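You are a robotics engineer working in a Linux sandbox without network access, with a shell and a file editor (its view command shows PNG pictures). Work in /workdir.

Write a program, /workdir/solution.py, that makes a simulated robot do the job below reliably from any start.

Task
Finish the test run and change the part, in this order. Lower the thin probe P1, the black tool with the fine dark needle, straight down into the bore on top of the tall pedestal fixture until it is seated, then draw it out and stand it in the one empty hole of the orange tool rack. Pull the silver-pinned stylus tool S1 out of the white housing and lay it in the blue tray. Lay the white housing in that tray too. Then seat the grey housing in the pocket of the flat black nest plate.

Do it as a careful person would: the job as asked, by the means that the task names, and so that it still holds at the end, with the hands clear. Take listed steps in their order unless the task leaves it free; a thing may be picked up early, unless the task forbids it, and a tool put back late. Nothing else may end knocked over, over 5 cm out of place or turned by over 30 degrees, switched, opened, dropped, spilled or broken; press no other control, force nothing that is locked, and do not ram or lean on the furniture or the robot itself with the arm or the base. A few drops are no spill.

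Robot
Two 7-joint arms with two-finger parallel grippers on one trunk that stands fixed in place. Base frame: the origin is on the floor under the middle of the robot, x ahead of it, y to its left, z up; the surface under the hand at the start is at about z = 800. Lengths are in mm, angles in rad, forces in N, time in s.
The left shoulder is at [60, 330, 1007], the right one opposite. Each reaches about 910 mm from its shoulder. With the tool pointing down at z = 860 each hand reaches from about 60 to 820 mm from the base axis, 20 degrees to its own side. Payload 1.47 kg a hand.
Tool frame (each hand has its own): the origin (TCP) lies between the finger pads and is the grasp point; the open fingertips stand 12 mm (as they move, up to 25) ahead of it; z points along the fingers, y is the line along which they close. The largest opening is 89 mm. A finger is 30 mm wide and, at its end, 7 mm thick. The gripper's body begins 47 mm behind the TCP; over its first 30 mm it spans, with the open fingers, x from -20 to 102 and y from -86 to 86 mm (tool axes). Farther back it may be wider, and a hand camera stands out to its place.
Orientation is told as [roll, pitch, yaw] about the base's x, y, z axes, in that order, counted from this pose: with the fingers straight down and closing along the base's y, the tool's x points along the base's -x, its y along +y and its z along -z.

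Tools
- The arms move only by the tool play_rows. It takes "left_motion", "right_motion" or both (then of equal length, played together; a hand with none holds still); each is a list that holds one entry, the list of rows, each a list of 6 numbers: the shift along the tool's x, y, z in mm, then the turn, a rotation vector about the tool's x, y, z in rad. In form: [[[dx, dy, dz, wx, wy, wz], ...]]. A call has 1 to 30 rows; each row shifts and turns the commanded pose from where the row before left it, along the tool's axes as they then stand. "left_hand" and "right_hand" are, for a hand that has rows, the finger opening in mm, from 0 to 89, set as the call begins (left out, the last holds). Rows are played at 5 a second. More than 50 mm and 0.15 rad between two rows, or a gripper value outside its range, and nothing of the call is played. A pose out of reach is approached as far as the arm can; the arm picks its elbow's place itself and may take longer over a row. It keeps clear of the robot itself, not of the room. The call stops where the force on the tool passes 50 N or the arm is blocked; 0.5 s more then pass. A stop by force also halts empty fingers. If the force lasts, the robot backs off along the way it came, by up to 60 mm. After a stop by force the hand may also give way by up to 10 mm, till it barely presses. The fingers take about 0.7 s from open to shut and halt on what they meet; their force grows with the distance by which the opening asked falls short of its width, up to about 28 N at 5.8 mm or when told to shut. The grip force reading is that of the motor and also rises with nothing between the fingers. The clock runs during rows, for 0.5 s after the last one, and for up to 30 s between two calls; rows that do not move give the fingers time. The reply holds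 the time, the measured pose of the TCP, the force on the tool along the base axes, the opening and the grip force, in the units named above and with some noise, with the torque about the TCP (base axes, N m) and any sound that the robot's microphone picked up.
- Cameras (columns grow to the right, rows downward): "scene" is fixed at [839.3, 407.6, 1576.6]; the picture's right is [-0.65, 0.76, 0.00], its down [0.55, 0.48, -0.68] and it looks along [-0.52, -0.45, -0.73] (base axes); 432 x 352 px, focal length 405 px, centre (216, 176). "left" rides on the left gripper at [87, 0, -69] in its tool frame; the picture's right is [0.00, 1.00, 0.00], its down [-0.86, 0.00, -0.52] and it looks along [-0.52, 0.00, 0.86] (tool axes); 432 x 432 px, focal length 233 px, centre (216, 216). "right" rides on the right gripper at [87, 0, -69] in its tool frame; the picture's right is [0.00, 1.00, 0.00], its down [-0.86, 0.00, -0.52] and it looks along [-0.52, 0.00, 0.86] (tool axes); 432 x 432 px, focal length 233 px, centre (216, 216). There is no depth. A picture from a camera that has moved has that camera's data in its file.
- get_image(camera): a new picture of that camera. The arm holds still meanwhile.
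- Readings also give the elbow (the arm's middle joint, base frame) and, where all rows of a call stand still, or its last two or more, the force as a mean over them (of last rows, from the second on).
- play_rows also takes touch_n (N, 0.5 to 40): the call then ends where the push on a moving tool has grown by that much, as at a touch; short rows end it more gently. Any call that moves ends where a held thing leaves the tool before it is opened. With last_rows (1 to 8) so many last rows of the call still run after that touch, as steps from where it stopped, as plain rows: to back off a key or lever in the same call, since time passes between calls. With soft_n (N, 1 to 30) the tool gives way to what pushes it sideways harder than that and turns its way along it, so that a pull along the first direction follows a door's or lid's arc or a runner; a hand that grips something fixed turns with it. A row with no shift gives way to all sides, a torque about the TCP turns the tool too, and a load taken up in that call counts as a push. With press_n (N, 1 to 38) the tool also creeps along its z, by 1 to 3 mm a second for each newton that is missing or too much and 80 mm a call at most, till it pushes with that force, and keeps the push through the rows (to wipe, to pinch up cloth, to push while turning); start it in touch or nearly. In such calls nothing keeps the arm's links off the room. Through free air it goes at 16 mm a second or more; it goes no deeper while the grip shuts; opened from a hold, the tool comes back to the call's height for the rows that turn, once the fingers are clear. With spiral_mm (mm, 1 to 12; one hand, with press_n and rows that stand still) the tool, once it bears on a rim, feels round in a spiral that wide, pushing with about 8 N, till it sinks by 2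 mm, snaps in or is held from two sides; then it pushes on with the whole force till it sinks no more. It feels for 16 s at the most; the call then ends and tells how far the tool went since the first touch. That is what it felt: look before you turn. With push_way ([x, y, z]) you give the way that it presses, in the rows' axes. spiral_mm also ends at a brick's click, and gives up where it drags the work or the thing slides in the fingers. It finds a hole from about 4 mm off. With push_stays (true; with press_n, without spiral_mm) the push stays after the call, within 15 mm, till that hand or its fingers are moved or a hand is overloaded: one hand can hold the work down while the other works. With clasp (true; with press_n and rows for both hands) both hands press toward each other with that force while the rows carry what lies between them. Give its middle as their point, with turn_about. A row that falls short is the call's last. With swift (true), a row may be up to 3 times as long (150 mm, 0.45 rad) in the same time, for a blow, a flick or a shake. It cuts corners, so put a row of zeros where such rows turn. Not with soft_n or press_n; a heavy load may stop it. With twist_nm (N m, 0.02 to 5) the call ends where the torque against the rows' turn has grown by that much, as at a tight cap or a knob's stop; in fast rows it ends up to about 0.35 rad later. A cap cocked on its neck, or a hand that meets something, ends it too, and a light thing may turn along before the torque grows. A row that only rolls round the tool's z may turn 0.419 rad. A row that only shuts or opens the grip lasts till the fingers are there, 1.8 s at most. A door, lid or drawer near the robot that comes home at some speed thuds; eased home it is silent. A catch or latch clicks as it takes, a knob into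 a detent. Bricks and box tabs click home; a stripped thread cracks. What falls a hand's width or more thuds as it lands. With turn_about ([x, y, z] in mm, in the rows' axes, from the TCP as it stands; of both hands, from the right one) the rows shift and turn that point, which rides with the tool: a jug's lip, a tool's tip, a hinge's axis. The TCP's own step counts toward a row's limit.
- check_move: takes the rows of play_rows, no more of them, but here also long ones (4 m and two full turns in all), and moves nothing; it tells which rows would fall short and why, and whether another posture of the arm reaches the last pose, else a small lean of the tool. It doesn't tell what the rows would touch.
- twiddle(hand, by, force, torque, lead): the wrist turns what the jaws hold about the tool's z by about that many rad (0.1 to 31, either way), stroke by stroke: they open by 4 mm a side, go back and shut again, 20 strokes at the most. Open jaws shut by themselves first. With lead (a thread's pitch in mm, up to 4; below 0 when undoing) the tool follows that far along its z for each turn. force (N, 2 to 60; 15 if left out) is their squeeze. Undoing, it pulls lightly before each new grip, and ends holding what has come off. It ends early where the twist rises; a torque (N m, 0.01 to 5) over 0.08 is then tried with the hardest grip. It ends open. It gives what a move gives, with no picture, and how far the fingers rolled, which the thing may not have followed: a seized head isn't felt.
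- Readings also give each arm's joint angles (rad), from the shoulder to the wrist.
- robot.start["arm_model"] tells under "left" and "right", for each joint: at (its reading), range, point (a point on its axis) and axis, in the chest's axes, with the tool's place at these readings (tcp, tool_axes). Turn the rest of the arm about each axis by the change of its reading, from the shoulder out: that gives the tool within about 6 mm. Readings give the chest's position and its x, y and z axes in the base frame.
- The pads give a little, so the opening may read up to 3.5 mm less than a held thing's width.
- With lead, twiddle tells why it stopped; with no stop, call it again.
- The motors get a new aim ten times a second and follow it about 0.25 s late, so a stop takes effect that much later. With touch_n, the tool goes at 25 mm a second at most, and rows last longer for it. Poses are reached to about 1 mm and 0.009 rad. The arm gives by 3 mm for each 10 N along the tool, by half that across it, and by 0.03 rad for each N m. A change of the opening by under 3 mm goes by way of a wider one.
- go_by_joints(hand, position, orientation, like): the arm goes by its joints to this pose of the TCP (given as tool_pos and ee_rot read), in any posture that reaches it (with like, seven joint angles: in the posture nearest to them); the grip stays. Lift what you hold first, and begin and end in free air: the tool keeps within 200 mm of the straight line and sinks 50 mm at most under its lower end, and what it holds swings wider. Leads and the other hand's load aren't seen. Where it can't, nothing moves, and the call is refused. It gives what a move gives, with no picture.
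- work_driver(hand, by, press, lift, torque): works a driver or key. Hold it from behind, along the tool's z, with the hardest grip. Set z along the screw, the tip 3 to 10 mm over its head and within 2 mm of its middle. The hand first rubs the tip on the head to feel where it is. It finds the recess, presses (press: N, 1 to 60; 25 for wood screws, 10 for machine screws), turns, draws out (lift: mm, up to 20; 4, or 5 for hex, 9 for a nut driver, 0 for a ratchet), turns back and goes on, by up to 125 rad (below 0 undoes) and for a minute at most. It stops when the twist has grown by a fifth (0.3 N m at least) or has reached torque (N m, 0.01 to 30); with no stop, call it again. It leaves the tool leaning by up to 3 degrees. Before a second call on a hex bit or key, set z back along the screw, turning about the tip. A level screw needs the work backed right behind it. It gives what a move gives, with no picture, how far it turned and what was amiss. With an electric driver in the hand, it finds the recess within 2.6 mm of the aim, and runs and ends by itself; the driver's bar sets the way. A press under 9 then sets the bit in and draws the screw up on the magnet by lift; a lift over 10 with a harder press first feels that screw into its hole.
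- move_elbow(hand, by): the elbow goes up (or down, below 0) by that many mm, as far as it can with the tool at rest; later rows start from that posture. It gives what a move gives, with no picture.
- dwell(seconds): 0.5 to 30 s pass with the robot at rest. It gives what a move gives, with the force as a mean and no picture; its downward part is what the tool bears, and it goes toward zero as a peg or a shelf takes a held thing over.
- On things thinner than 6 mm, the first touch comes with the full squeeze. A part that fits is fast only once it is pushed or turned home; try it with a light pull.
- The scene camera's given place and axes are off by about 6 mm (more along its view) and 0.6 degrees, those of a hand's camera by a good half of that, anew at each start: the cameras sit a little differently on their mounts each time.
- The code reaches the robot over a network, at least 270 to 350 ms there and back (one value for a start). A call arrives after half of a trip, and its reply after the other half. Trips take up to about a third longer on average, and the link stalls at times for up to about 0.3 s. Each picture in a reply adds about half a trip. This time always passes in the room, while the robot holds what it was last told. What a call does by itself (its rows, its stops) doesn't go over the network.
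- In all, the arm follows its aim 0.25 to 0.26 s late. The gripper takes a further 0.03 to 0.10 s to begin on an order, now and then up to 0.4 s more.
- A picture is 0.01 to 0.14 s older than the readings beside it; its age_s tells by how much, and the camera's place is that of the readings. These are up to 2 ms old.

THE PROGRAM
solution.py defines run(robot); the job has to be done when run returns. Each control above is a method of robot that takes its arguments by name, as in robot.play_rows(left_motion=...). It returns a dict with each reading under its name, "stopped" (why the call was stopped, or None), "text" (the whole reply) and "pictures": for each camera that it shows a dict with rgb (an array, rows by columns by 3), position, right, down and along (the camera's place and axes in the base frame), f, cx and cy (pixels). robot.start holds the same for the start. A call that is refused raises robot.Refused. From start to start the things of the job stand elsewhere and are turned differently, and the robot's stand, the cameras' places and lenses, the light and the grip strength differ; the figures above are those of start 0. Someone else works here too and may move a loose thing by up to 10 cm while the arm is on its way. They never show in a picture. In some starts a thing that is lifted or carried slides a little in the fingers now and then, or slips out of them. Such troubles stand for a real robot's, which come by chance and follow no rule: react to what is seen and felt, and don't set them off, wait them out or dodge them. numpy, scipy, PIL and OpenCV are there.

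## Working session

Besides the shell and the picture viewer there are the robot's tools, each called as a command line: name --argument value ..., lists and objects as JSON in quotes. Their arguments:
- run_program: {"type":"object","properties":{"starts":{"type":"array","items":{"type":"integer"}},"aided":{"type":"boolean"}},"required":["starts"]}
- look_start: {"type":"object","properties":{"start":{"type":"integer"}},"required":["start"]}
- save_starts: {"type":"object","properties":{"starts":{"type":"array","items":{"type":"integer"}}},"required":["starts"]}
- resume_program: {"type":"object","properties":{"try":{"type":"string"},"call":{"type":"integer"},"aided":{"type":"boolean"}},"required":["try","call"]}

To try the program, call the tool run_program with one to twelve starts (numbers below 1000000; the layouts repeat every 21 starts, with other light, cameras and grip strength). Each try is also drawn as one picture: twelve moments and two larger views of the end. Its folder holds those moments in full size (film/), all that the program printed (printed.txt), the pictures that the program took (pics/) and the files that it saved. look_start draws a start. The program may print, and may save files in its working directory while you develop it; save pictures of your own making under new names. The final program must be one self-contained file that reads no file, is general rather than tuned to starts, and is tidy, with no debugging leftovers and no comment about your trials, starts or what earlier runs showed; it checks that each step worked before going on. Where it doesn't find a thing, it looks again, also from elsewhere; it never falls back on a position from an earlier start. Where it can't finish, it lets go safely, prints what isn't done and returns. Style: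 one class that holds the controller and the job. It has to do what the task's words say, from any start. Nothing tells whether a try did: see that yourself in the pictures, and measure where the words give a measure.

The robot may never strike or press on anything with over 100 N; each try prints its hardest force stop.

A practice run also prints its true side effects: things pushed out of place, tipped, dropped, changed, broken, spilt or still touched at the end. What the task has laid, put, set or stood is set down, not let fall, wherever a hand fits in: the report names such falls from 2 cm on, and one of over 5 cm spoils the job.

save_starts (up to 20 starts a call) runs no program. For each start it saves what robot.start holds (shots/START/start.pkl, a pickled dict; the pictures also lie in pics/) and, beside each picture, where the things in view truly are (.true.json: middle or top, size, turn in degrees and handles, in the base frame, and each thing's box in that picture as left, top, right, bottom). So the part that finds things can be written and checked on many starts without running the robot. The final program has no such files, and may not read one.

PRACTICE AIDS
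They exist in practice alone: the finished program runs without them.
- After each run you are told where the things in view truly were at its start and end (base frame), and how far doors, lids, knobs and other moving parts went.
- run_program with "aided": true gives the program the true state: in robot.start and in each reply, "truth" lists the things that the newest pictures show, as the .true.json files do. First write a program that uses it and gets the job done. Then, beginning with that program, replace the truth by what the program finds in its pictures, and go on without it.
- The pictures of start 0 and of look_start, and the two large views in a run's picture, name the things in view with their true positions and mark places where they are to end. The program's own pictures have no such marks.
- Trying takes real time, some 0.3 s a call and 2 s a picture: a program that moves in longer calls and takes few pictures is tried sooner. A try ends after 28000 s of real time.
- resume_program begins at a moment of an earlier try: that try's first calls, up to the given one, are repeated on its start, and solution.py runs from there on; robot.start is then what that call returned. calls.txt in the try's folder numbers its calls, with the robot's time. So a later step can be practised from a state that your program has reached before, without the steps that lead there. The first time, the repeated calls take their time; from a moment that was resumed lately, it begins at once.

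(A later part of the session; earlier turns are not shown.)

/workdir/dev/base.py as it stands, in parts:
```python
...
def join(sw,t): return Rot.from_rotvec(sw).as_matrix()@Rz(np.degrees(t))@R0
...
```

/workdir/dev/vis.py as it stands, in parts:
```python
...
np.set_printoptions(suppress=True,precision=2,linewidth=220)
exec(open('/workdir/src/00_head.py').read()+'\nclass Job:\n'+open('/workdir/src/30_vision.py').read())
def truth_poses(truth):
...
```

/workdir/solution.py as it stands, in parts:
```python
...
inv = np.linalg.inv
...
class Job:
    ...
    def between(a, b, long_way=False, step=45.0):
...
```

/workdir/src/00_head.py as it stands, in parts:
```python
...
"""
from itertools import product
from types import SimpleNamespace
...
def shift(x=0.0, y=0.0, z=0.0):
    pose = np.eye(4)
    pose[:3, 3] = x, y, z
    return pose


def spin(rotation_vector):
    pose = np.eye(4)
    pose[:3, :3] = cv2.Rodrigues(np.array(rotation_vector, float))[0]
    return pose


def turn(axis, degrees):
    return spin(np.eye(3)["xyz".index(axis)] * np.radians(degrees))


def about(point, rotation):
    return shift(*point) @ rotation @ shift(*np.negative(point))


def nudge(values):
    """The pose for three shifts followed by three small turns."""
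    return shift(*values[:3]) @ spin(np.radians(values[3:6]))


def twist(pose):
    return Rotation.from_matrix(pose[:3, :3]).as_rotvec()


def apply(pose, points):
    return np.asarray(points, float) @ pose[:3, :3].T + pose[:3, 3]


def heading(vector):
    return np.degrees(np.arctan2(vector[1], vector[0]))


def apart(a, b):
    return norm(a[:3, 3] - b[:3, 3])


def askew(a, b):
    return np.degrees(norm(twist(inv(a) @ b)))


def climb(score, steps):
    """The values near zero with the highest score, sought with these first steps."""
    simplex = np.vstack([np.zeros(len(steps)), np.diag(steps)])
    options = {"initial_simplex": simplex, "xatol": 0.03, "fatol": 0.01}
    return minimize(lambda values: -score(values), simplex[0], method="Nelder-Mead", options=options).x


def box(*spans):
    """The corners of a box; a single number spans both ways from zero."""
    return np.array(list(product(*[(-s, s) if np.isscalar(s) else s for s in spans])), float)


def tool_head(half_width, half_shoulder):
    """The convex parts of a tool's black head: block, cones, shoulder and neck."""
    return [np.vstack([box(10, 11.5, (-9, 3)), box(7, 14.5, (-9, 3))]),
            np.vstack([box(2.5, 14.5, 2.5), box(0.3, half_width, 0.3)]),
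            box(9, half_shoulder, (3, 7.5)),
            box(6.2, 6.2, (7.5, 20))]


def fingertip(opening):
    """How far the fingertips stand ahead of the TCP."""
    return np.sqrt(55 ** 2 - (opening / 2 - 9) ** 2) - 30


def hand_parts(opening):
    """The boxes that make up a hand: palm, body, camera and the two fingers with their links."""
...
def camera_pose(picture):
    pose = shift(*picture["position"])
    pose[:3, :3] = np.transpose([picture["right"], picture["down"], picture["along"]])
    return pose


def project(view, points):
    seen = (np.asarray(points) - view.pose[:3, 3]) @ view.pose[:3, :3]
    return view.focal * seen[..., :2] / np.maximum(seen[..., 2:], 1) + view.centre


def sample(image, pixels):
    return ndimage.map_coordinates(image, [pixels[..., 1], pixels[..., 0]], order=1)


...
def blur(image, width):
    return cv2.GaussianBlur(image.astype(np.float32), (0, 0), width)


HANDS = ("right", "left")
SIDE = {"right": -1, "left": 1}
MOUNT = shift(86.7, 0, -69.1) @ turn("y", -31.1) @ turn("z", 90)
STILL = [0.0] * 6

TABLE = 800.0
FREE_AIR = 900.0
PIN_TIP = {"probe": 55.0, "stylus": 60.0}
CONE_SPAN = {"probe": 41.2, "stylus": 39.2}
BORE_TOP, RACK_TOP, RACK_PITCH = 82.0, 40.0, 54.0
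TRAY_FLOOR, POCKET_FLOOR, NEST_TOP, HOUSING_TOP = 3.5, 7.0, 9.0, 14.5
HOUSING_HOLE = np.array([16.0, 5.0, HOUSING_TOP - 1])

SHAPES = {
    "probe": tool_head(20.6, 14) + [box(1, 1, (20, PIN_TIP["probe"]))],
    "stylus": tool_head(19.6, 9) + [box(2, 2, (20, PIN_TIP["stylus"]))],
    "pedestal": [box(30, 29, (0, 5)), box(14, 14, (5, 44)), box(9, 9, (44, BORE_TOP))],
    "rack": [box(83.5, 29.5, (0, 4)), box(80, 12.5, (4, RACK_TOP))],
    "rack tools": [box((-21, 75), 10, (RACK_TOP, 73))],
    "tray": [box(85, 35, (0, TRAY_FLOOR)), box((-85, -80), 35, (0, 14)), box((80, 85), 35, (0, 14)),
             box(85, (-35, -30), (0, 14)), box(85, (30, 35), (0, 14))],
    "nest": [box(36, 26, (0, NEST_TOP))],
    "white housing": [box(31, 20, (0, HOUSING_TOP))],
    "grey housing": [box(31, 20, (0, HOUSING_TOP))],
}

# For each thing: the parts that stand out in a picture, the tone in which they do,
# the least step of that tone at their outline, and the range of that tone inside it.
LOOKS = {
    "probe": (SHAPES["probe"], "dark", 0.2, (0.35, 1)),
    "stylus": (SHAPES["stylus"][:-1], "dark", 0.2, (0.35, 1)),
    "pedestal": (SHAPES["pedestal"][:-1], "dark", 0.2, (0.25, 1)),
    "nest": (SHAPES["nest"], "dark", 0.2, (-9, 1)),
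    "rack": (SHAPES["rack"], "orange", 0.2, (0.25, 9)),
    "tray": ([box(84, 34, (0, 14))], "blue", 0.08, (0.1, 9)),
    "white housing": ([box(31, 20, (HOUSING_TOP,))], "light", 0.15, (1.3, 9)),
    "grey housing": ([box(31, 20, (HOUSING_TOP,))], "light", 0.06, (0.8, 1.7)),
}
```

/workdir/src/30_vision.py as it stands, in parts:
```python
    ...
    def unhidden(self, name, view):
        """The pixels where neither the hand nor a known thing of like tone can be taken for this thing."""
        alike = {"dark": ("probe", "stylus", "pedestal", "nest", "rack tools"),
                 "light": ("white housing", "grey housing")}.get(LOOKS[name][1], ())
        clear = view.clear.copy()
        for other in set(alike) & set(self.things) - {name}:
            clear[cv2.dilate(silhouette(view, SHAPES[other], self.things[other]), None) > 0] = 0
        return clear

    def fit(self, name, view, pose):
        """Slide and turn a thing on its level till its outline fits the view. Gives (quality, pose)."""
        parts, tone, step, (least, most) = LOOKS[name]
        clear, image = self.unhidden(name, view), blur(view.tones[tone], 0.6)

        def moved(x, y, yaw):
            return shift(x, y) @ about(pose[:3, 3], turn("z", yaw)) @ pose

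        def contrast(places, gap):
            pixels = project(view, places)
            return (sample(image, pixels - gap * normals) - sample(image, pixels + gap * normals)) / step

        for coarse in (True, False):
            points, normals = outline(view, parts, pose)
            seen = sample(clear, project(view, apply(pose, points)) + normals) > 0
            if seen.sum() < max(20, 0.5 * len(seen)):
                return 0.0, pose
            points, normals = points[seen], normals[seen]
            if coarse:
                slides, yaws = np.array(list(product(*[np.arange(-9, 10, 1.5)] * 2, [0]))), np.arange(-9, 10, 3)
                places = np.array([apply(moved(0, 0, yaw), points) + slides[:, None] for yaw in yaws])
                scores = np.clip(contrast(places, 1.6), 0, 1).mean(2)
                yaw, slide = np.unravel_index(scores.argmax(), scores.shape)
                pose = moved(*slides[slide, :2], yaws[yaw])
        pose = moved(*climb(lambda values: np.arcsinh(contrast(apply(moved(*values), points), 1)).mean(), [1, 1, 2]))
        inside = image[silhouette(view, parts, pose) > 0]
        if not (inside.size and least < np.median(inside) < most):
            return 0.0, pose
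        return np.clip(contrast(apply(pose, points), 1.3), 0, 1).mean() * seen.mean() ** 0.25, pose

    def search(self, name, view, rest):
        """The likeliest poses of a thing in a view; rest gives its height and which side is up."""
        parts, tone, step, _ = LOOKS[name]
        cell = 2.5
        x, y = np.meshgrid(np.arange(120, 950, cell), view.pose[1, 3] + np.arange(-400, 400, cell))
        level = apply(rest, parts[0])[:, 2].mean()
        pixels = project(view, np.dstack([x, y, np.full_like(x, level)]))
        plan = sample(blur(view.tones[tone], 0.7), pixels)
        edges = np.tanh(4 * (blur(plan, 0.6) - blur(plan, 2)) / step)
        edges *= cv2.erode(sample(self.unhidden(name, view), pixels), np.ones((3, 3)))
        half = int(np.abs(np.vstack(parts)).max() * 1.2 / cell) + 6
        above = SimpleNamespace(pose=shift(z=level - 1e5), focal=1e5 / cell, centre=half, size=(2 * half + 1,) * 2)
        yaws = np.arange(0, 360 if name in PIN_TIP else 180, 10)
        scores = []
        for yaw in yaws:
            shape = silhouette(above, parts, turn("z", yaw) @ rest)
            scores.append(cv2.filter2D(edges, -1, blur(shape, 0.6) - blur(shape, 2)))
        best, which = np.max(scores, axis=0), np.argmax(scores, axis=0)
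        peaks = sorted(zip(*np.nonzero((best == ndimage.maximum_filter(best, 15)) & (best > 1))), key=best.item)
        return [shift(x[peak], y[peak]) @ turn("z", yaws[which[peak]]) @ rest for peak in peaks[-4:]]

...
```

View /workdir/dev/v.png

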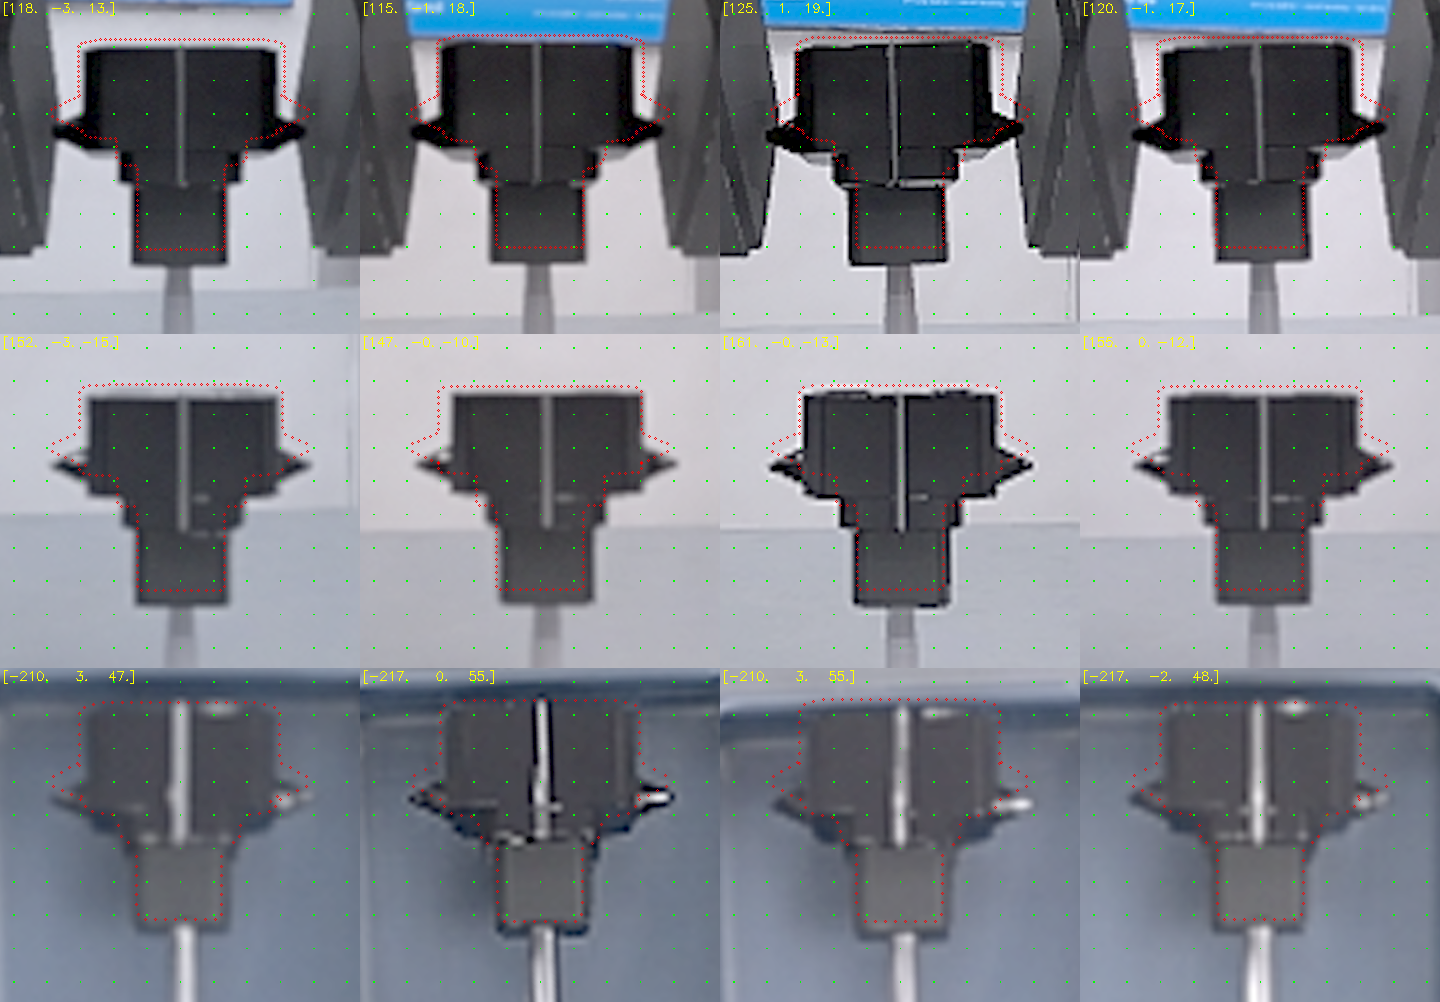

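```bash
cd /workdir; python - <<'E'
s=open('src/00_head.py').read()
a=s.index("def tool_head");b=s.index("def fingertip")
s=s[:a]+'''def tool_head(length, half_block, cone_span, half_shoulder):
    """The convex parts of a tool's black head: block, cones, shoulder and neck."""
    return [np.vstack([box(10, half_block - 3, length), box(7, half_block, length)]),
            np.vstack([box(2.5, half_block, 2.5), box(0.3, cone_span / 2, 0.3)]),
            box(9, half_shoulder, (3, 7.5)),
            box(NECK / 2, NECK / 2, (7.5, 20))]


'''+s[b:]
s=s.replace('''def climb(''','''def between(a, b, step=45.0, long_way=False):
    """Hand poses from a to b: the lean changes directly, the heading the short or the long way round."""
    def split(pose):
        axis = np.cross([0, 0, -1], pose[:3, 2])
        lean = axis * np.arctan2(norm(axis), -pose[2, 2]) / max(norm(axis), 1e-9)
        return np.r_[pose[:3, 3], lean, heading(apply(spin(-lean), -pose[:3, 0]))]

    start = split(a)
    change = split(b) - start
    change[6] = (change[6] + 180) % 360 - 180
    if long_way:
        change[6] -= np.copysign(360, change[6])
    count = int(max(norm(change[:3]) / step, (np.degrees(norm(change[3:6])) + abs(change[6])) / 8)) + 1
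    return [shift(*v[:3]) @ spin(v[3:6]) @ turn("z", v[6]) @ turn("y", 180)
            for v in np.linspace(start, start + change, count + 1)[1:]]


def best(matches):
    return max(matches, key=lambda match: match[0], default=(0.0, None))


def climb(''')
s=s.replace('''def tool_head(''','''def fill(parts, spacing=8.0):
    """A cloud of points that fills these boxes."""
    grids = [np.meshgrid(*[np.linspace(low, high, int((high - low) / spacing) + 2)
                           for low, high in zip(part.min(0), part.max(0))]) for part in parts]
    return np.vstack([np.reshape(grid, (3, -1)).T for grid in grids])


def lowest(parts, pose):
    return apply(pose, np.vstack(parts))[:, 2].min()


def tool_head(''')
a=s.index("HANDS = ")
s=s[:a]+'''HANDS = ("right", "left")
OTHER = {"right": "left", "left": "right"}
SIDE = {"right": -1, "left": 1}
MOUNT = shift(86.7, 0, -69.1) @ turn("y", -31.1) @ turn("z", 90)
STILL = [0.0] * 6
WIDE_OPEN = 88
ATTEMPTS = 10

TABLE = 800.0
FREE_AIR = 900.0
NECK, HEAD = 12.7, 20.0
PIN_TIP = {"probe": 55.0, "stylus": 57.5}
CONE_SPAN = {"probe": 41.2, "stylus": 39.2}
BORE = np.array([0.0, 0.0, 82.0])
RACK_TOP, RACK_HOLES = 40.0, (-54.0, 0.0, 54.0)
TRAY_FLOOR, POCKET_FLOOR, NEST_TOP, HOUSING_TOP = 3.5, 7.0, 9.0, 14.5
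HOUSING_HOLE = np.array([16.0, 5.0, HOUSING_TOP - 1])
HOUSINGS = ("white housing", "grey housing")

# How far over the mouth of each hole a tool's cones are when it stands in that hole.
SEATS = {"probe": {"pedestal": 22.0, "rack": 20.0}, "stylus": {"white housing": 46.0}}

SHAPES = {
    "probe": tool_head((-9, 3), 14.5, CONE_SPAN["probe"], 14) + [box(1, 1, (20, PIN_TIP["probe"]))],
    "stylus": tool_head((-10.7, 4.3), 13.4, CONE_SPAN["stylus"], 8.7) + [box(2, 2, (20, PIN_TIP["stylus"]))],
    "pedestal": [box(30, 29, (0, 5)), box(14, 14, (5, 44)), box(9, 9, (44, BORE[2]))],
    "rack": [box(83.5, 29.5, (0, 4)), box(80, 12.5, (4, RACK_TOP))],
    "tray": [box(85, 35, (0, TRAY_FLOOR)), box((-85, -81), 35, (0, 14)), box((81, 85), 35, (0, 14)),
             box(85, (-35, -31), (0, 14)), box(85, (31, 35), (0, 14))],
    "nest": [box(36, 26, (0, NEST_TOP))],
    "white housing": [box(31, 20, (0, HOUSING_TOP))],
    "grey housing": [box(31, 20, (0, HOUSING_TOP))],
}

# How a thing shows in a picture: the parts that stand out and the tone in which they do, the step
# of that tone at their outline, its least value inside, and the quality that counts as a match.
Look = namedtuple("Look", "parts tone step inside match")
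LOOKS = {
    "probe": Look(SHAPES["probe"], "dark", 0.2, 0.35, 0.68),
    "stylus": Look(SHAPES["stylus"][:-1], "dark", 0.17, 0.35, 0.6),
    "pedestal": Look(SHAPES["pedestal"][:-1], "dark", 0.2, 0.2, 0.55),
    "nest": Look(SHAPES["nest"], "dark", 0.2, -np.inf, 0.7),
    "rack": Look(SHAPES["rack"], "orange", 0.2, 0.25, 0.6),
    "tray": Look([box(84, 34, (0, 14))], "blue", 0.08, 0.08, 0.75),
    "white housing": Look([box(31, 20, (HOUSING_TOP,))], "light", 0.12, 1.2, 0.75),
    "grey housing": Look([box(31, 20, (HOUSING_TOP,))], "light", 0.06, 0.8, 0.78),
}

# A way to take a thing: the hand, the grasp, the opening before and the opening asked for
# when gripping, and the width of the thing between the fingers.
Grip = namedtuple("Grip", "hand grasp opening squeeze width")
HEAD_GRIP = Grip("left", shift(z=17) @ turn("y", 12) @ turn("z", 90), 42, 0, HEAD)
'''
s=s.replace("from itertools import product","from collections import namedtuple\nfrom itertools import product")
open('src/00_head.py','w').write(s)

s=open('src/30_vision.py').read()
s=s.replace('''"light": ("white housing", "grey housing")}.get(LOOKS[name][1], ())''','''"light": HOUSINGS}.get(LOOKS[name].tone, ())''').replace("SHAPES[other]","self.shapes[other]")
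s=s.replace("parts, tone, step, (least, most) = LOOKS[name]","parts, tone, step, least, _ = LOOKS[name]").replace("least < np.median(inside) < most","np.median(inside) > least").replace("parts, tone, step, _ = LOOKS[name]","parts, tone, step, _, _ = LOOKS[name]")
s=s.replace("best, which = np.max","top, which = np.max").replace("(best == ndimage.maximum_filter(best, 15)) & (best > 1))), key=best.item)","(top == ndimage.maximum_filter(top, 15)) & (top > 1))), key=top.item)")
s+='''
    def mouth(self, fixture, view, point, reach):
        """Find the bore by its red ring, or the rack's hole as a dark dot. Gives (quality, middle)."""
        if fixture == "pedestal":
            return self.spot(view, point, "red", 5.2, 1.1, reach)
        return self.spot(view, point, "dark", 0, 2.2, reach)

    def needle(self, views, pose):
        """Correct the held probe's pose by its needle, as the holding hand and the other one see it."""
        images = [blur(view.tones["dark"], 0.7) for view in views]

        def moved(x, pitch, y, roll):
            return pose @ about((0, 0, 45), nudge([x, y, 0, roll, pitch, 0]))

        def ridge(trial, along, side=np.max):
            points, darker = apply(trial, np.outer(along, (0, 0, 1))), []
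            for view, image in zip(views, images):
                aside = np.cross(trial[:3, 2], points[0] - view.pose[:3, 3])
                rows = sample(image, project(view, points + np.outer((0, -2.2, 2.2), aside / norm(aside))[:, None]))
                darker.append(rows[0] - side(rows[1:], axis=0))
            return np.array(darker)

        shaft = np.arange(36, PIN_TIP["probe"] - 2)
        across = max(product(np.arange(-4, 4.1, 0.8), (-4, 0, 4)),
                     key=lambda values: ridge(moved(*values, 0, 0), shaft)[0].clip(0).sum())
        slid = max(product(range(-14, 15), range(-27, 28, 3)),
                   key=lambda values: ridge(moved(*across, *values), shaft)[1].clip(0).sum())
        pose = moved(*across, *slid)
        for along in (shaft, np.arange(31, PIN_TIP["probe"] - 2, 0.5)):
            pose = moved(*climb(lambda values: ridge(moved(*values), along, np.mean).mean(), [0.5, 2, 0.5, 2]))
            strength = np.median(ridge(pose, shaft), axis=1, keepdims=True)
            if strength.min() < 0.1:
                raise RuntimeError("the probe's needle is not seen")
            ahead = np.arange(38, 80, 0.25)
            present = (ridge(pose, ahead) / strength).clip(0, 1).mean(0) - 0.5
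            pose = pose @ shift(z=ahead[present.cumsum().argmax()] - PIN_TIP["probe"])
        return pose
'''
open('src/30_vision.py','w').write(s)
E
cat > src/10_motion.py <<'E'


class Job:
    """The controller of the two arms, and the job. A part of the job that fails raises RuntimeError."""

    def __init__(self, robot):
        self.robot = robot
        self.state = dict(robot.start)
        self.arms = robot.start["arm_model"]
        self.chest = shift(*robot.start["chest position"])
        self.shoulder = {hand: apply(self.chest, self.arms[hand]["point"][0]) for hand in HANDS}
        self.mount_error = {hand: np.eye(4) for hand in HANDS}
        self.camera_offset = {
            hand: shift(*(self.tool(hand) - camera_pose(robot.start["pictures"][hand]) @ inv(MOUNT))[:3, 3])
            for hand in HANDS}
        self.shapes = dict(SHAPES)
        self.holes = {"pedestal": BORE, "white housing": HOUSING_HOLE}
        self.things = {}
        self.held = {}
        self.lost = {}
        self.parked = set()
        self.failed_grips = []
        self.clicked = False

    # ---- The arms' geometry

    def tool(self, hand):
        rotation = Rotation.from_euler("xyz", self.state[hand + "_ee_rot"]).as_rotvec()
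        return shift(*self.state[hand + "_tool_pos"]) @ spin(rotation) @ turn("y", 180)

    def hand_and_load(self, hand):
        parts, load = hand_parts(self.state[hand + "_width"]), self.held.get(hand)
        return parts + [apply(load.grasp, part) for part in SHAPES[load.name]] if load else parts

    def stretch(self, hand, pose):
        """The distance from the shoulder to the wrist with the hand in this pose."""
        arm = apply(pose, (0, 0, -247)) - self.shoulder[hand]
        return np.hypot(norm(np.cross(arm, pose[:3, 2])) - 76, arm @ pose[:3, 2])

    def forward(self, hand, angles):
        arm, pose = self.arms[hand], self.chest
        for point, axis, angle in zip(arm["point"], arm["axis"], angles - arm["at"]):
            pose = pose @ about(point, spin(np.multiply(axis, angle)))
        tcp = shift(*arm["tcp"])
        tcp[:3, :3] = np.transpose(arm["tool_axes"])
        return pose @ tcp

    def posture(self, hand, pose):
        """Joint angles, with the elbow up, that reach a pose with some room to spare; else None."""
        if not 185 < self.stretch(hand, pose) < 636:
            return None

        def misfit(angles):
            error = inv(self.forward(hand, angles)) @ pose
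            return np.r_[error[:3, 3], 300 * twist(error), 3 * (angles - seed)[[2, 4]]]

        azimuth = np.radians(heading(apply(pose, (0, 0, -247)) - self.shoulder[hand]))
        seed = np.array([-SIDE[hand] * np.clip(azimuth, -2, 2), 0.2, 0.2, 1.7, 0, 1.2, 0])
        seed[6] = -SIDE[hand] * np.radians(heading((inv(self.forward(hand, seed)) @ pose)[:3, 0]))
        low, high = np.transpose(self.arms[hand]["range"]) + [[0.12], [-0.12]]
        bounds = np.append(low[:6], -7), np.append(high[:6], 7)
        found = least_squares(misfit, seed, bounds=bounds, max_nfev=40, ftol=0.01)
        angles = np.append(found.x[:6], (found.x[6] + np.pi) % (2 * np.pi) - np.pi)
        return angles if norm(found.fun[:6]) < 2 and low[6] < angles[6] < high[6] else None

    def raised(self, hand, pose, level=FREE_AIR):
        """The pose lifted till hand and load are over a level, and drawn in as far as the reach asks."""
        pose = shift(z=max(0, level - lowest(self.hand_and_load(hand), pose))) @ pose
        inward = (self.shoulder[hand] - pose[:3, 3])[:2] / 200
        for _ in range(50):
            if self.stretch(hand, pose) > 634:
                pose = shift(*inward) @ pose
        return pose

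    def clearance(self, parts, pose, ignored=()):
        """The least distance from these parts to the known things."""
        cloud, least = apply(pose, fill(parts)), np.inf
        for name in set(self.things) - set(ignored):
            local = apply(inv(self.things[name]), cloud)
            for part in self.shapes[name]:
                least = min(least, norm(local - local.clip(part.min(0), part.max(0)), axis=1).min())
        return least

    def aim(self, hand, target, distance, lean, swing=0, roll=0, up=12, side=0):
        """The hand's pose for a look at a point. The line of sight leans from the vertical and swings
        from the arm's direction, the hand rolls about it, and the point shows up and aside in the picture."""
        azimuth = heading(target - self.shoulder[hand]) + swing
        return (shift(*target) @ turn("z", azimuth) @ turn("y", 180 - lean) @ turn("z", swing + roll - 90)
                @ shift(z=-distance) @ turn("x", -up) @ turn("y", side) @ inv(MOUNT))

    # ---- Moving

    def read(self, reply):
        """Take in a reply's readings, and notice when a held thing has gone."""
        self.state.update(reply)
        self.clicked |= "click" in reply["text"]
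        for hand, load in list(self.held.items()):
            if self.state[hand + "_width"] < load.squeeze + 0.7:
                self.lost[load.name] = self.tool(hand) @ self.held.pop(hand).grasp
                raise RuntimeError(f"the {load.name} slipped out of the fingers")

    def rows(self, hand, poses):
        steps = [inv(a) @ b for a, b in zip([self.tool(hand)] + poses, poses)]
        return [np.r_[step[:3, 3], twist(step)].tolist() for step in steps]

    def play(self, hand, rows, **options):
        """Play rows; False if a touch that was asked for ended them."""
        for first in range(0, len(rows), 30):
            self.read(self.robot.play_rows(**{hand + "_motion": [rows[first:first + 30]]}, **options))
            if self.state["stopped"] and "touch_n" in options:
                return False
            if self.state["stopped"]:
                raise RuntimeError(self.state["stopped"])
        return True

    def line(self, hand, goal, step=30.0, **options):
        return self.play(hand, self.rows(hand, between(self.tool(hand), goal, step)), **options)

    def settle(self, hand, goal, tolerance=0.5):
        """Work off what is left between the hand and a goal nearby; False if it touches something."""
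        for _ in range(6):
            if apart(self.tool(hand), goal) < tolerance and askew(self.tool(hand), goal) < 0.6:
                break
            if not self.line(hand, goal, 2, touch_n=4):
                return False
        return True

    def fingers(self, hand, opening):
        self.read(self.robot.play_rows(**{hand + "_motion": [[STILL]], hand + "_hand": float(opening)}))

    def glide(self, hand, goal):
        """Go straight to a place over the goal, if the arm can."""
        for long_way in (False, True):
            poses = between(self.tool(hand), self.raised(hand, goal), 35, long_way)
            sketch = self.rows(hand, poses[::-(len(poses) // 30 + 1)][::-1])
            if self.robot.check_move(**{hand + "_motion": [sketch]})["text"].startswith("every"):
                return self.play(hand, self.rows(hand, poses))
        return False

    def swing(self, hand, goal):
        """Go by the joints to a place over the goal, if the arm can; such a move may sag on its way."""
        goal = self.raised(hand, goal, FREE_AIR + 45)
        angles = self.posture(hand, goal)
        if angles is None:
            return False
        self.rise(hand, FREE_AIR + 45)
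        orientation = Rotation.from_rotvec(twist(goal @ turn("y", 180))).as_euler("xyz")
        try:
            self.read(self.robot.go_by_joints(hand=hand, position=goal[:3, 3].tolist(),
                                              orientation=orientation.tolist(), like=angles.tolist()))
        except self.robot.Refused:
            return False
        return apart(self.tool(hand), goal) < 15

    def rise(self, hand, level=FREE_AIR):
        goal = self.raised(hand, self.tool(hand), level)
        if apart(self.tool(hand), goal) > 4:
            self.line(hand, goal, 20)

    def travel(self, hand, goal, opening=None, company=False):
        """Go to a pose by way of free air. The other hand is parked first, unless it keeps company."""
        if not company:
            self.park(OTHER[hand])
        self.parked.discard(hand)
        self.rise(hand)
        if opening is not None and hand not in self.held and abs(self.state[hand + "_width"] - opening) > 2:
            self.fingers(hand, opening)
        near = apart(self.tool(hand), goal) < 80 and askew(self.tool(hand), goal) < 25
        ways = (self.glide, self.swing) if near or hand in self.held else (self.swing, self.glide)
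        if not any(way(hand, goal) for way in ways):
            raise RuntimeError(f"the {hand} arm finds no way")
        self.play(hand, self.rows(hand, between(self.tool(hand), goal, 20)) + [STILL])

    def park(self, hand):
        if hand not in self.parked:
            self.travel(hand, shift(340, SIDE[hand] * 430, 1080) @ turn("x", 180), company=True)
            self.parked.add(hand)
E
cat > src/40_find.py <<'E'

    # ---- Finding things

    def overlook(self, point, distance, lean=8):
        """A view of a point, by the hand that is at work or else by the other one."""
        for hand, more, roll in product(sorted(HANDS, key=self.parked.__contains__), (0, 17), (0, 80, -80, 140, -140)):
            pose = self.aim(hand, point, distance, lean + more, roll=roll)
            pose = shift(z=max(0, FREE_AIR - lowest(self.hand_and_load(hand), pose))) @ pose
            if self.posture(hand, pose) is not None:
                with suppress(RuntimeError):
                    self.travel(hand, pose, WIDE_OPEN)
                    return self.look(hand)
        raise RuntimeError("no hand gets a view of the place")

    def survey(self, ahead=0, aside=170):
        """Views of the near and the far half of the bench, on both sides."""
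        views = []
        for hand in HANDS:
            for pose in (shift(440 + ahead, SIDE[hand] * aside, 1140) @ turn("y", 195),
                         shift(520 - ahead, SIDE[hand] * aside, 1110) @ turn("z", 180) @ turn("y", 211)):
                self.travel(hand, pose, WIDE_OPEN)
                views.append(self.look(hand))
        return views

    def calibrate(self, hand):
        """Learn how a hand's camera sits on its mount, by seeing the bore's ring from several sides."""
        bore, sightings = apply(self.things["pedestal"], BORE), []
        for sight in ((190, 15, 0, 0, 10, 0), (180, 40, 30, 100, 0, 0), (250, 35, 0, 50, 28, 25),
                      (180, 35, 0, 0, 5, 0), (250, 35, 0, -50, 28, -25), (180, 40, -30, -100, 0, 0)):
            with suppress(RuntimeError):
                self.travel(hand, self.raised(hand, self.aim(hand, bore, *sight)), WIDE_OPEN)
                view = self.look(hand)
                quality, middle = self.mouth("pedestal", view, bore, 22)
                if quality > 0.5:
                    bore = bore if sightings else middle
                    sightings.append((view, project(view, middle)))

        def misfit(values):
            errors = [project(view, apply(view.pose @ inv(view.pose @ nudge(values[3:])), values[:3])) - pixel
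                      for view, pixel in sightings]
            return np.r_[np.ravel(errors) / 0.15, (values[2] - bore[2]) / 0.5, values[3:6] / 3, values[6:] / 0.35]

        found = least_squares(misfit, np.r_[bore, np.zeros(6)])
        if len(sightings) < 4 or np.abs(found.fun).max() > 7:
            raise RuntimeError(f"the {hand} camera is not calibrated")
        self.mount_error[hand] = self.mount_error[hand] @ nudge(found.x[3:])
        self.things["pedestal"][:2, 3] = found.x[:2]
        return nudge(found.x[3:])

    def ground(self, name, point):
        """How far over the table the floor is on which a loose thing rests at this point."""
        for holder, size, floor in (("tray", (80, 30), TRAY_FLOOR), ("nest", (30, 20), POCKET_FLOOR)):
            if holder != name and holder in self.things:
                if (np.abs(apply(inv(self.things[holder]), point)[:2]) < size).all():
                    return floor
        return 0.0

    def candidates(self, name, views):
        """What may be this thing in the views, as (quality, pose, view), the best first."""
        rests = [shift(z=TABLE)]
        if name in PIN_TIP:
            rests = [shift(z=TABLE + HEAD / 2) @ turn("y", 90), shift(z=TABLE - lowest(SHAPES[name], np.eye(4)))]
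        found = [(*self.fit(name, view, shift(z=self.ground(name, seed[:3, 3])) @ seed), view)
                 for view, rest in product(views, rests) for seed in self.search(name, view, rest)]
        return sorted((match for match in found if match[0] > 0.5), key=lambda match: -match[0])

    def note(self, name, pose, view):
        """Remember where a thing is, with the side of a housing's hole and the rack's empty hole."""
        def darkness(point):
            return sample(blur(view.tones["dark"], 1.2), project(view, apply(pose, [point])))[0]

        if name in HOUSINGS and darkness(HOUSING_HOLE * (-1, -1, 1)) > darkness(HOUSING_HOLE) + 0.15:
            pose = pose @ turn("z", 180)
        if name == "rack":
            if "rack" not in self.things:
                empty = min(RACK_HOLES, key=lambda x: sum(darkness((x + aside, 0, 65)) for aside in (-9, 9)))
                self.holes["rack"] = np.array([empty, 0, RACK_TOP])
                self.shapes["rack tools"] = [box((x - 21, x + 21), 10, (RACK_TOP, 73))
                                             for x in RACK_HOLES if x != empty]
            self.things["rack tools"] = pose
        self.things[name] = pose
        self.lost.pop(name, None)

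    def confirm(self, name, view):
        """Whether a view shows a thing where it is thought to be; its pose is then brought up to date."""
        quality, pose = self.fit(name, view, self.things[name])
        if quality > LOOKS[name].match:
            self.note(name, pose, view)
        return quality > LOOKS[name].match

    def stands_in(self, name, fixture, views):
        """Whether the views show a tool standing in a fixture's hole; its pose is then remembered."""
        seat = self.things[fixture] @ shift(*self.holes[fixture]) @ shift(z=SEATS[name][fixture])
        matches = [self.fit(name, view, seat @ turn("z", yaw) @ turn("y", 180))
                   for view, yaw in product(views, range(0, 180, 18))]
        quality, pose = best(match for match in matches if apart(match[1], seat) < 7)
        if quality > LOOKS[name].match:
            self.note(name, pose, views[0])
        return quality > LOOKS[name].match

    def find(self, name):
        """Look for a thing round its last place, then all over the bench, and check it from close by."""
        if name in self.things:
            self.lost[name] = self.things.pop(name)
        rounds = [self.survey, lambda: self.survey(90, 300)]
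        if name in self.lost:
            last = np.append(self.lost[name][:2, 3], TABLE)
            rounds.insert(0, lambda: [self.overlook(last, 330)])
            for fixture in SEATS.get(name, ()):
                hole = apply(self.where(fixture), self.holes[fixture])
                if norm((hole - last)[:2]) < 25 and self.stands_in(name, fixture, [self.overlook(hole, 220, 42)]):
                    return
        for views in rounds:
            for _, guess, _ in self.candidates(name, views())[:3]:
                with suppress(RuntimeError):
                    for quality, pose, view in self.candidates(name, [self.overlook(guess[:3, 3], 200)])[:1]:
                        if quality > LOOKS[name].match and apart(pose, guess) < 40:
                            return self.note(name, pose, view)
        raise RuntimeError(f"the {name} is not found")

    def where(self, name):
        if name not in self.things:
            self.find(name)
        return self.things[name]

    def clear_spot(self):
        """A point on the table, far from all things, that both hands reach."""
        spots = [shift(x, y, TABLE) for x, y in product(range(360, 580, 20), range(-120, 121, 20))]
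        return max(spots, key=lambda spot: min(self.clearance([box(1, 1, (0, 1))], spot), 110)
                   - 0.15 * apart(spot, shift(500, 0, TABLE)))
E
cat > src/50_handle.py <<'E'

    # ---- Taking and putting

    @staticmethod
    def neck_grips(hands, sides=(1, -1), leans=(0, 20, 35), rolls=(0, 18, -18)):
        """Grips on a lying tool's neck. Side 1 has the camera over the pin; the hand leans over the head."""
        return [Grip(hand, shift(-11.5 * side, 0, fingertip(NECK) - 8) @ turn("y", side * (90 - lean))
                     @ turn("z", roll + face) @ shift(z=-16.5), 26, 0, NECK)
                for roll, lean, hand, side, face in product(rolls, leans, hands, sides, (0, 180))]

    @staticmethod
    def cone_grips(name, hands, angles, depth):
        """Light grips on the points of a tool's cones, with these angles between the fingers and the pin."""
        span = CONE_SPAN[name]
        return [Grip(hand, shift(-6 * np.sin(np.radians(2 * angle)), 0, fingertip(span) - depth)
                     @ turn("y", angle) @ turn("z", face), span + 14, span - 2.6, span)
                for angle, hand, face in product(angles, hands, (0, 180))]

    @staticmethod
    def housing_grips(hands, leans, yaws=(90, -90)):
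        """Grips on a housing's ends (yaw 90 or -90) or its sides, with the fingertips clear of the nest's rim."""
        grips = []
        for lean, hand, yaw in product(leans, hands, yaws):
            width = 62 if yaw % 180 else 40
            over = 4 + 15 * abs(np.sin(np.radians(lean)))
            grasp = shift(z=fingertip(width)) @ turn("y", -lean) @ shift(z=over) @ turn("x", 180) @ turn("z", yaw)
            grips.append(Grip(hand, grasp, width + 14, 0, width))
        return grips

    def any_grips(self, name):
        if name in HOUSINGS:
            return self.housing_grips(HANDS, (0, 15, -15, 28, -28), (90, -90, 0, 180))
        return self.neck_grips(HANDS) + self.cone_grips(name, HANDS, (90, -90, 55, -55, 125, -125, 155, -155), 7)

    def grip_pose(self, name, grip):
        """The hand's pose for a grip, with the fingertips just clear of what the thing rests on."""
        pose = self.things[name] @ inv(grip.grasp)
        reach = min(lowest(hand_parts(opening), pose) for opening in (grip.opening, grip.width))
        return shift(z=np.clip(lowest(SHAPES[name], self.things[name]) + 2 - reach, 0, 7)) @ pose

    def can_grip(self, name, grip):
        pose, parts = self.grip_pose(name, grip), hand_parts(grip.opening)
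        if pose[2, 2] > -0.55 or lowest(parts, pose) < TABLE + 1:
            return False
        if sum(hand == grip.hand and apart(pose, failed) < 5 and askew(pose, failed) < 6
               for hand, failed in self.failed_grips) > 1:
            return False
        return (all(self.clearance(parts, shift(z=height) @ pose, [name]) > 1.5 for height in (0, 20, 45))
                and self.posture(grip.hand, pose) is not None)

    def hover(self, hand, goal, name, opening=None):
        """Go over a goal and look at a thing there; False if it had to be looked for elsewhere."""
        self.travel(hand, self.raised(hand, shift(z=60) @ goal @ shift(x=-30)), opening)
        if self.confirm(name, self.look(hand)):
            return True
        self.find(name)
        return False

    def close_on(self, name, pose, grip):
        """Shut the fingers on a thing at this pose; they centre it and turn it square."""
        hand = grip.hand
        self.fingers(hand, grip.squeeze)
        if not -1.7 < self.state[hand + "_width"] - grip.width < 2.5:
            raise RuntimeError(f"the {name} is not in the {hand} hand")
        grasp = inv(self.tool(hand)) @ pose
        across = max(np.vstack([grasp[:3, :3].T, -grasp[:3, :3].T]), key=lambda axis: axis[1])
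        grasp = shift(y=-grasp[1, 3]) @ about(grasp[:3, 3], spin(np.cross(across, (0, 1, 0)))) @ grasp
        self.things.pop(name, None)
        self.held[hand] = SimpleNamespace(name=name, grasp=grasp, squeeze=grip.squeeze, width=grip.width)

    def pick(self, name, grips):
        """Take a thing by the first of these grips that fits. Gives the hand, or None if no grip fits."""
        for _ in range(4):
            before = self.where(name)
            grip = next((grip for grip in grips if self.can_grip(name, grip)), None)
            if grip is None:
                return None
            self.failed_grips.append((grip.hand, self.grip_pose(name, grip)))
            if (self.hover(grip.hand, self.grip_pose(name, grip), name, grip.opening)
                    and apart(before, self.things[name]) < 7 and askew(before, self.things[name]) < 8):
                break
        else:
            raise RuntimeError(f"the {name} is not seen from over it")
        hand, goal = grip.hand, self.grip_pose(name, grip)
        try:
            self.line(hand, self.raised(hand, shift(z=60) @ goal, TABLE), 15)
            if not (self.line(hand, shift(z=24) @ goal, 5, touch_n=5) and self.settle(hand, shift(z=24) @ goal, 1.2)
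                    and self.line(hand, shift(z=2) @ goal, 2.5, touch_n=4)):
                if apart(self.tool(hand), goal) > 4:
                    raise RuntimeError(f"the {hand} hand met something on its way to the {name}")
            self.settle(hand, goal)
            self.close_on(name, self.things[name], grip)
        except RuntimeError:
            self.fingers(hand, grip.opening)
            raise
        self.failed_grips.pop()
        self.line(hand, shift(z=36 if name in PIN_TIP else 12) @ self.tool(hand), 4)
        return hand

    def fetch(self, name, grips):
        """Get a thing into a hand by one of these grips, moving it to a clear spot first if none fits."""
        for hand, load in self.held.items():
            if load.name == name:
                return hand
        for _ in range(3):
            hand = self.pick(name, grips)
            if hand:
                return hand
            hand = self.pick(name, self.any_grips(name))
            if not hand:
                break
            self.put_aside(hand)
        raise RuntimeError(f"no grip fits the {name}")

    def release(self, hand):
        load = self.held.pop(hand)
        self.things[load.name] = self.tool(hand) @ load.grasp
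        self.fingers(hand, load.width + 6)

    def put(self, hand, places, holder=None):
        """Set the held thing down at the first of these places in reach (in the holder's frame, if any).
        Gives the height of its lowest point when it touched down."""
        load = self.held[hand]
        for _ in range(3):
            origin = self.where(holder) if holder else np.eye(4)
            goals = [place @ inv(load.grasp) for place in places]
            goal = next((goal for goal in goals if goal[2, 2] < -0.6
                         and self.clearance(self.hand_and_load(hand), origin @ goal, [holder, "stylus"]) > 2
                         and self.posture(hand, origin @ goal) is not None), None)
            if goal is None:
                raise RuntimeError(f"no place for the {load.name} is in reach")
            if not holder:
                self.travel(hand, self.raised(hand, goal))
                break
            if self.hover(hand, origin @ goal, holder):
                goal = self.things[holder] @ goal
                break
        else:
            raise RuntimeError(f"the {holder} is not seen from over it")
        self.line(hand, self.raised(hand, shift(z=45) @ goal, TABLE), 15)
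        for height, step in ((18, 5), (6, 1.5)):
            if not (self.line(hand, shift(z=height) @ goal, step, touch_n=4)
                    and self.settle(hand, shift(z=height) @ goal, height / 15)):
                break
        else:
            self.line(hand, shift(z=-8) @ goal, 1, touch_n=3)
        bottom = lowest(SHAPES[load.name], self.tool(hand) @ load.grasp)
        if self.tool(hand)[2, 3] > goal[2, 3] + 17:
            raise RuntimeError(f"something is in the way of the {load.name}")
        self.release(hand)
        if load.name in PIN_TIP:
            pivot, pin = self.things[load.name][:3, 3], self.things[load.name][:3, 2]
            self.things[load.name] = (shift(*pivot[:2], TABLE + self.ground(load.name, pivot) + HEAD / 2)
                                      @ turn("z", heading(pin)) @ turn("y", 90))
        else:
            self.things[load.name] = goal @ load.grasp
        self.line(hand, shift(z=25) @ self.tool(hand), 5)
        return bottom

    def put_aside(self, hand):
        spot = self.clear_spot()
        places = [spot @ turn("z", yaw) for yaw in (90, 45, 0, -45, -90, 135, -135, 180)]
        if self.held[hand].name in PIN_TIP:
            places = [place @ shift(-20, 0, HEAD / 2 + max(2, 55 * np.sin(np.radians(dip)) - 9))
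                      @ turn("y", 90 + dip) @ turn("z", face)
                      for dip, place, face in product((0, 15, -20, 40), places[:6], (0, 180))]
        self.put(hand, places)
E
cat > src/60_job.py <<'E'

    # ---- The probe

    def hand_over(self):
        """Pass the probe from the right hand, which has its neck, to the left, which takes its head."""
        offer = self.clear_spot() @ shift(z=125) @ turn("z", -70) @ turn("y", 125)
        grasp = self.held["right"].grasp
        self.travel("right", min((offer @ turn("z", face) @ inv(grasp) for face in (0, 180)), key=lambda p: p[2, 2]))
        goal = offer @ turn("z", 180) @ inv(HEAD_GRIP.grasp)
        self.travel("left", goal @ shift(z=-80), HEAD_GRIP.opening, company=True)
        goal = shift(*(self.tool("right") @ grasp - offer)[:3, 3]) @ goal
        try:
            self.line("left", goal @ shift(z=-32), 15)
            self.settle("left", goal @ shift(z=-32), 1.5)
            if self.line("left", goal @ shift(z=-2), 3, touch_n=4):
                self.settle("left", goal, 1)
            self.close_on("probe", goal @ HEAD_GRIP.grasp, HEAD_GRIP)
            del self.held["right"]
        finally:
            empty = "right" if "left" in self.held else "left"
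            self.fingers(empty, 56)
            self.line(empty, self.tool(empty) @ shift(z=-70), 12)

    def hold_probe(self):
        """Get the probe into the left hand, with its needle ahead of the fingers."""
        if not self.held and self.where("probe")[2, 2] < -0.9:
            self.pick("probe", [HEAD_GRIP._replace(grasp=HEAD_GRIP.grasp @ turn("z", face)) for face in (0, 180)])
        if "left" not in self.held:
            self.fetch("probe", self.neck_grips(["right"], sides=[1], leans=[0]))
            self.hand_over()

    def sight_needle(self, fixture, mouth):
        """Measure the needle against a hole's mouth with both cameras. Gives the mouth's place."""
        views = [self.look("left"), self.look("right")]
        qualities, middles = zip(*[self.mouth(fixture, view, mouth, 6) for view in views])
        if min(qualities) < 0.5 or norm(middles[0] - middles[1]) > 4:
            raise RuntimeError(f"the {fixture}'s hole is not seen")
        views[1].pose = shift(*(middles[0] - middles[1])) @ views[1].pose
        load, tool = self.held["left"], self.tool("left")
        load.grasp = inv(tool) @ self.needle(views, tool @ load.grasp)
        return middles[0]

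    def insert(self, fixture, facing, watching):
        """Lower the probe into a fixture's hole till it bears. The left camera faces one way and the
        right one watches from about a right angle to that. Gives the depth of the needle's tip."""
        def poised(height):
            upright = shift(*mouth) @ shift(z=height + PIN_TIP["probe"]) @ turn("z", facing + 90) @ turn("x", 180)
            return upright @ inv(self.held["left"].grasp)

        self.hold_probe()
        mouth = apply(self.where(fixture), self.holes[fixture])
        self.travel("left", poised(32))
        if not self.confirm(fixture, self.look("left")):
            self.find(fixture)
            mouth = apply(self.things[fixture], self.holes[fixture])
            self.travel("left", poised(32))
        mouth = apply(self.things[fixture], self.holes[fixture])
        swing = watching - heading(mouth - self.shoulder["right"])
        roll = np.copysign(90, watching - facing) - swing
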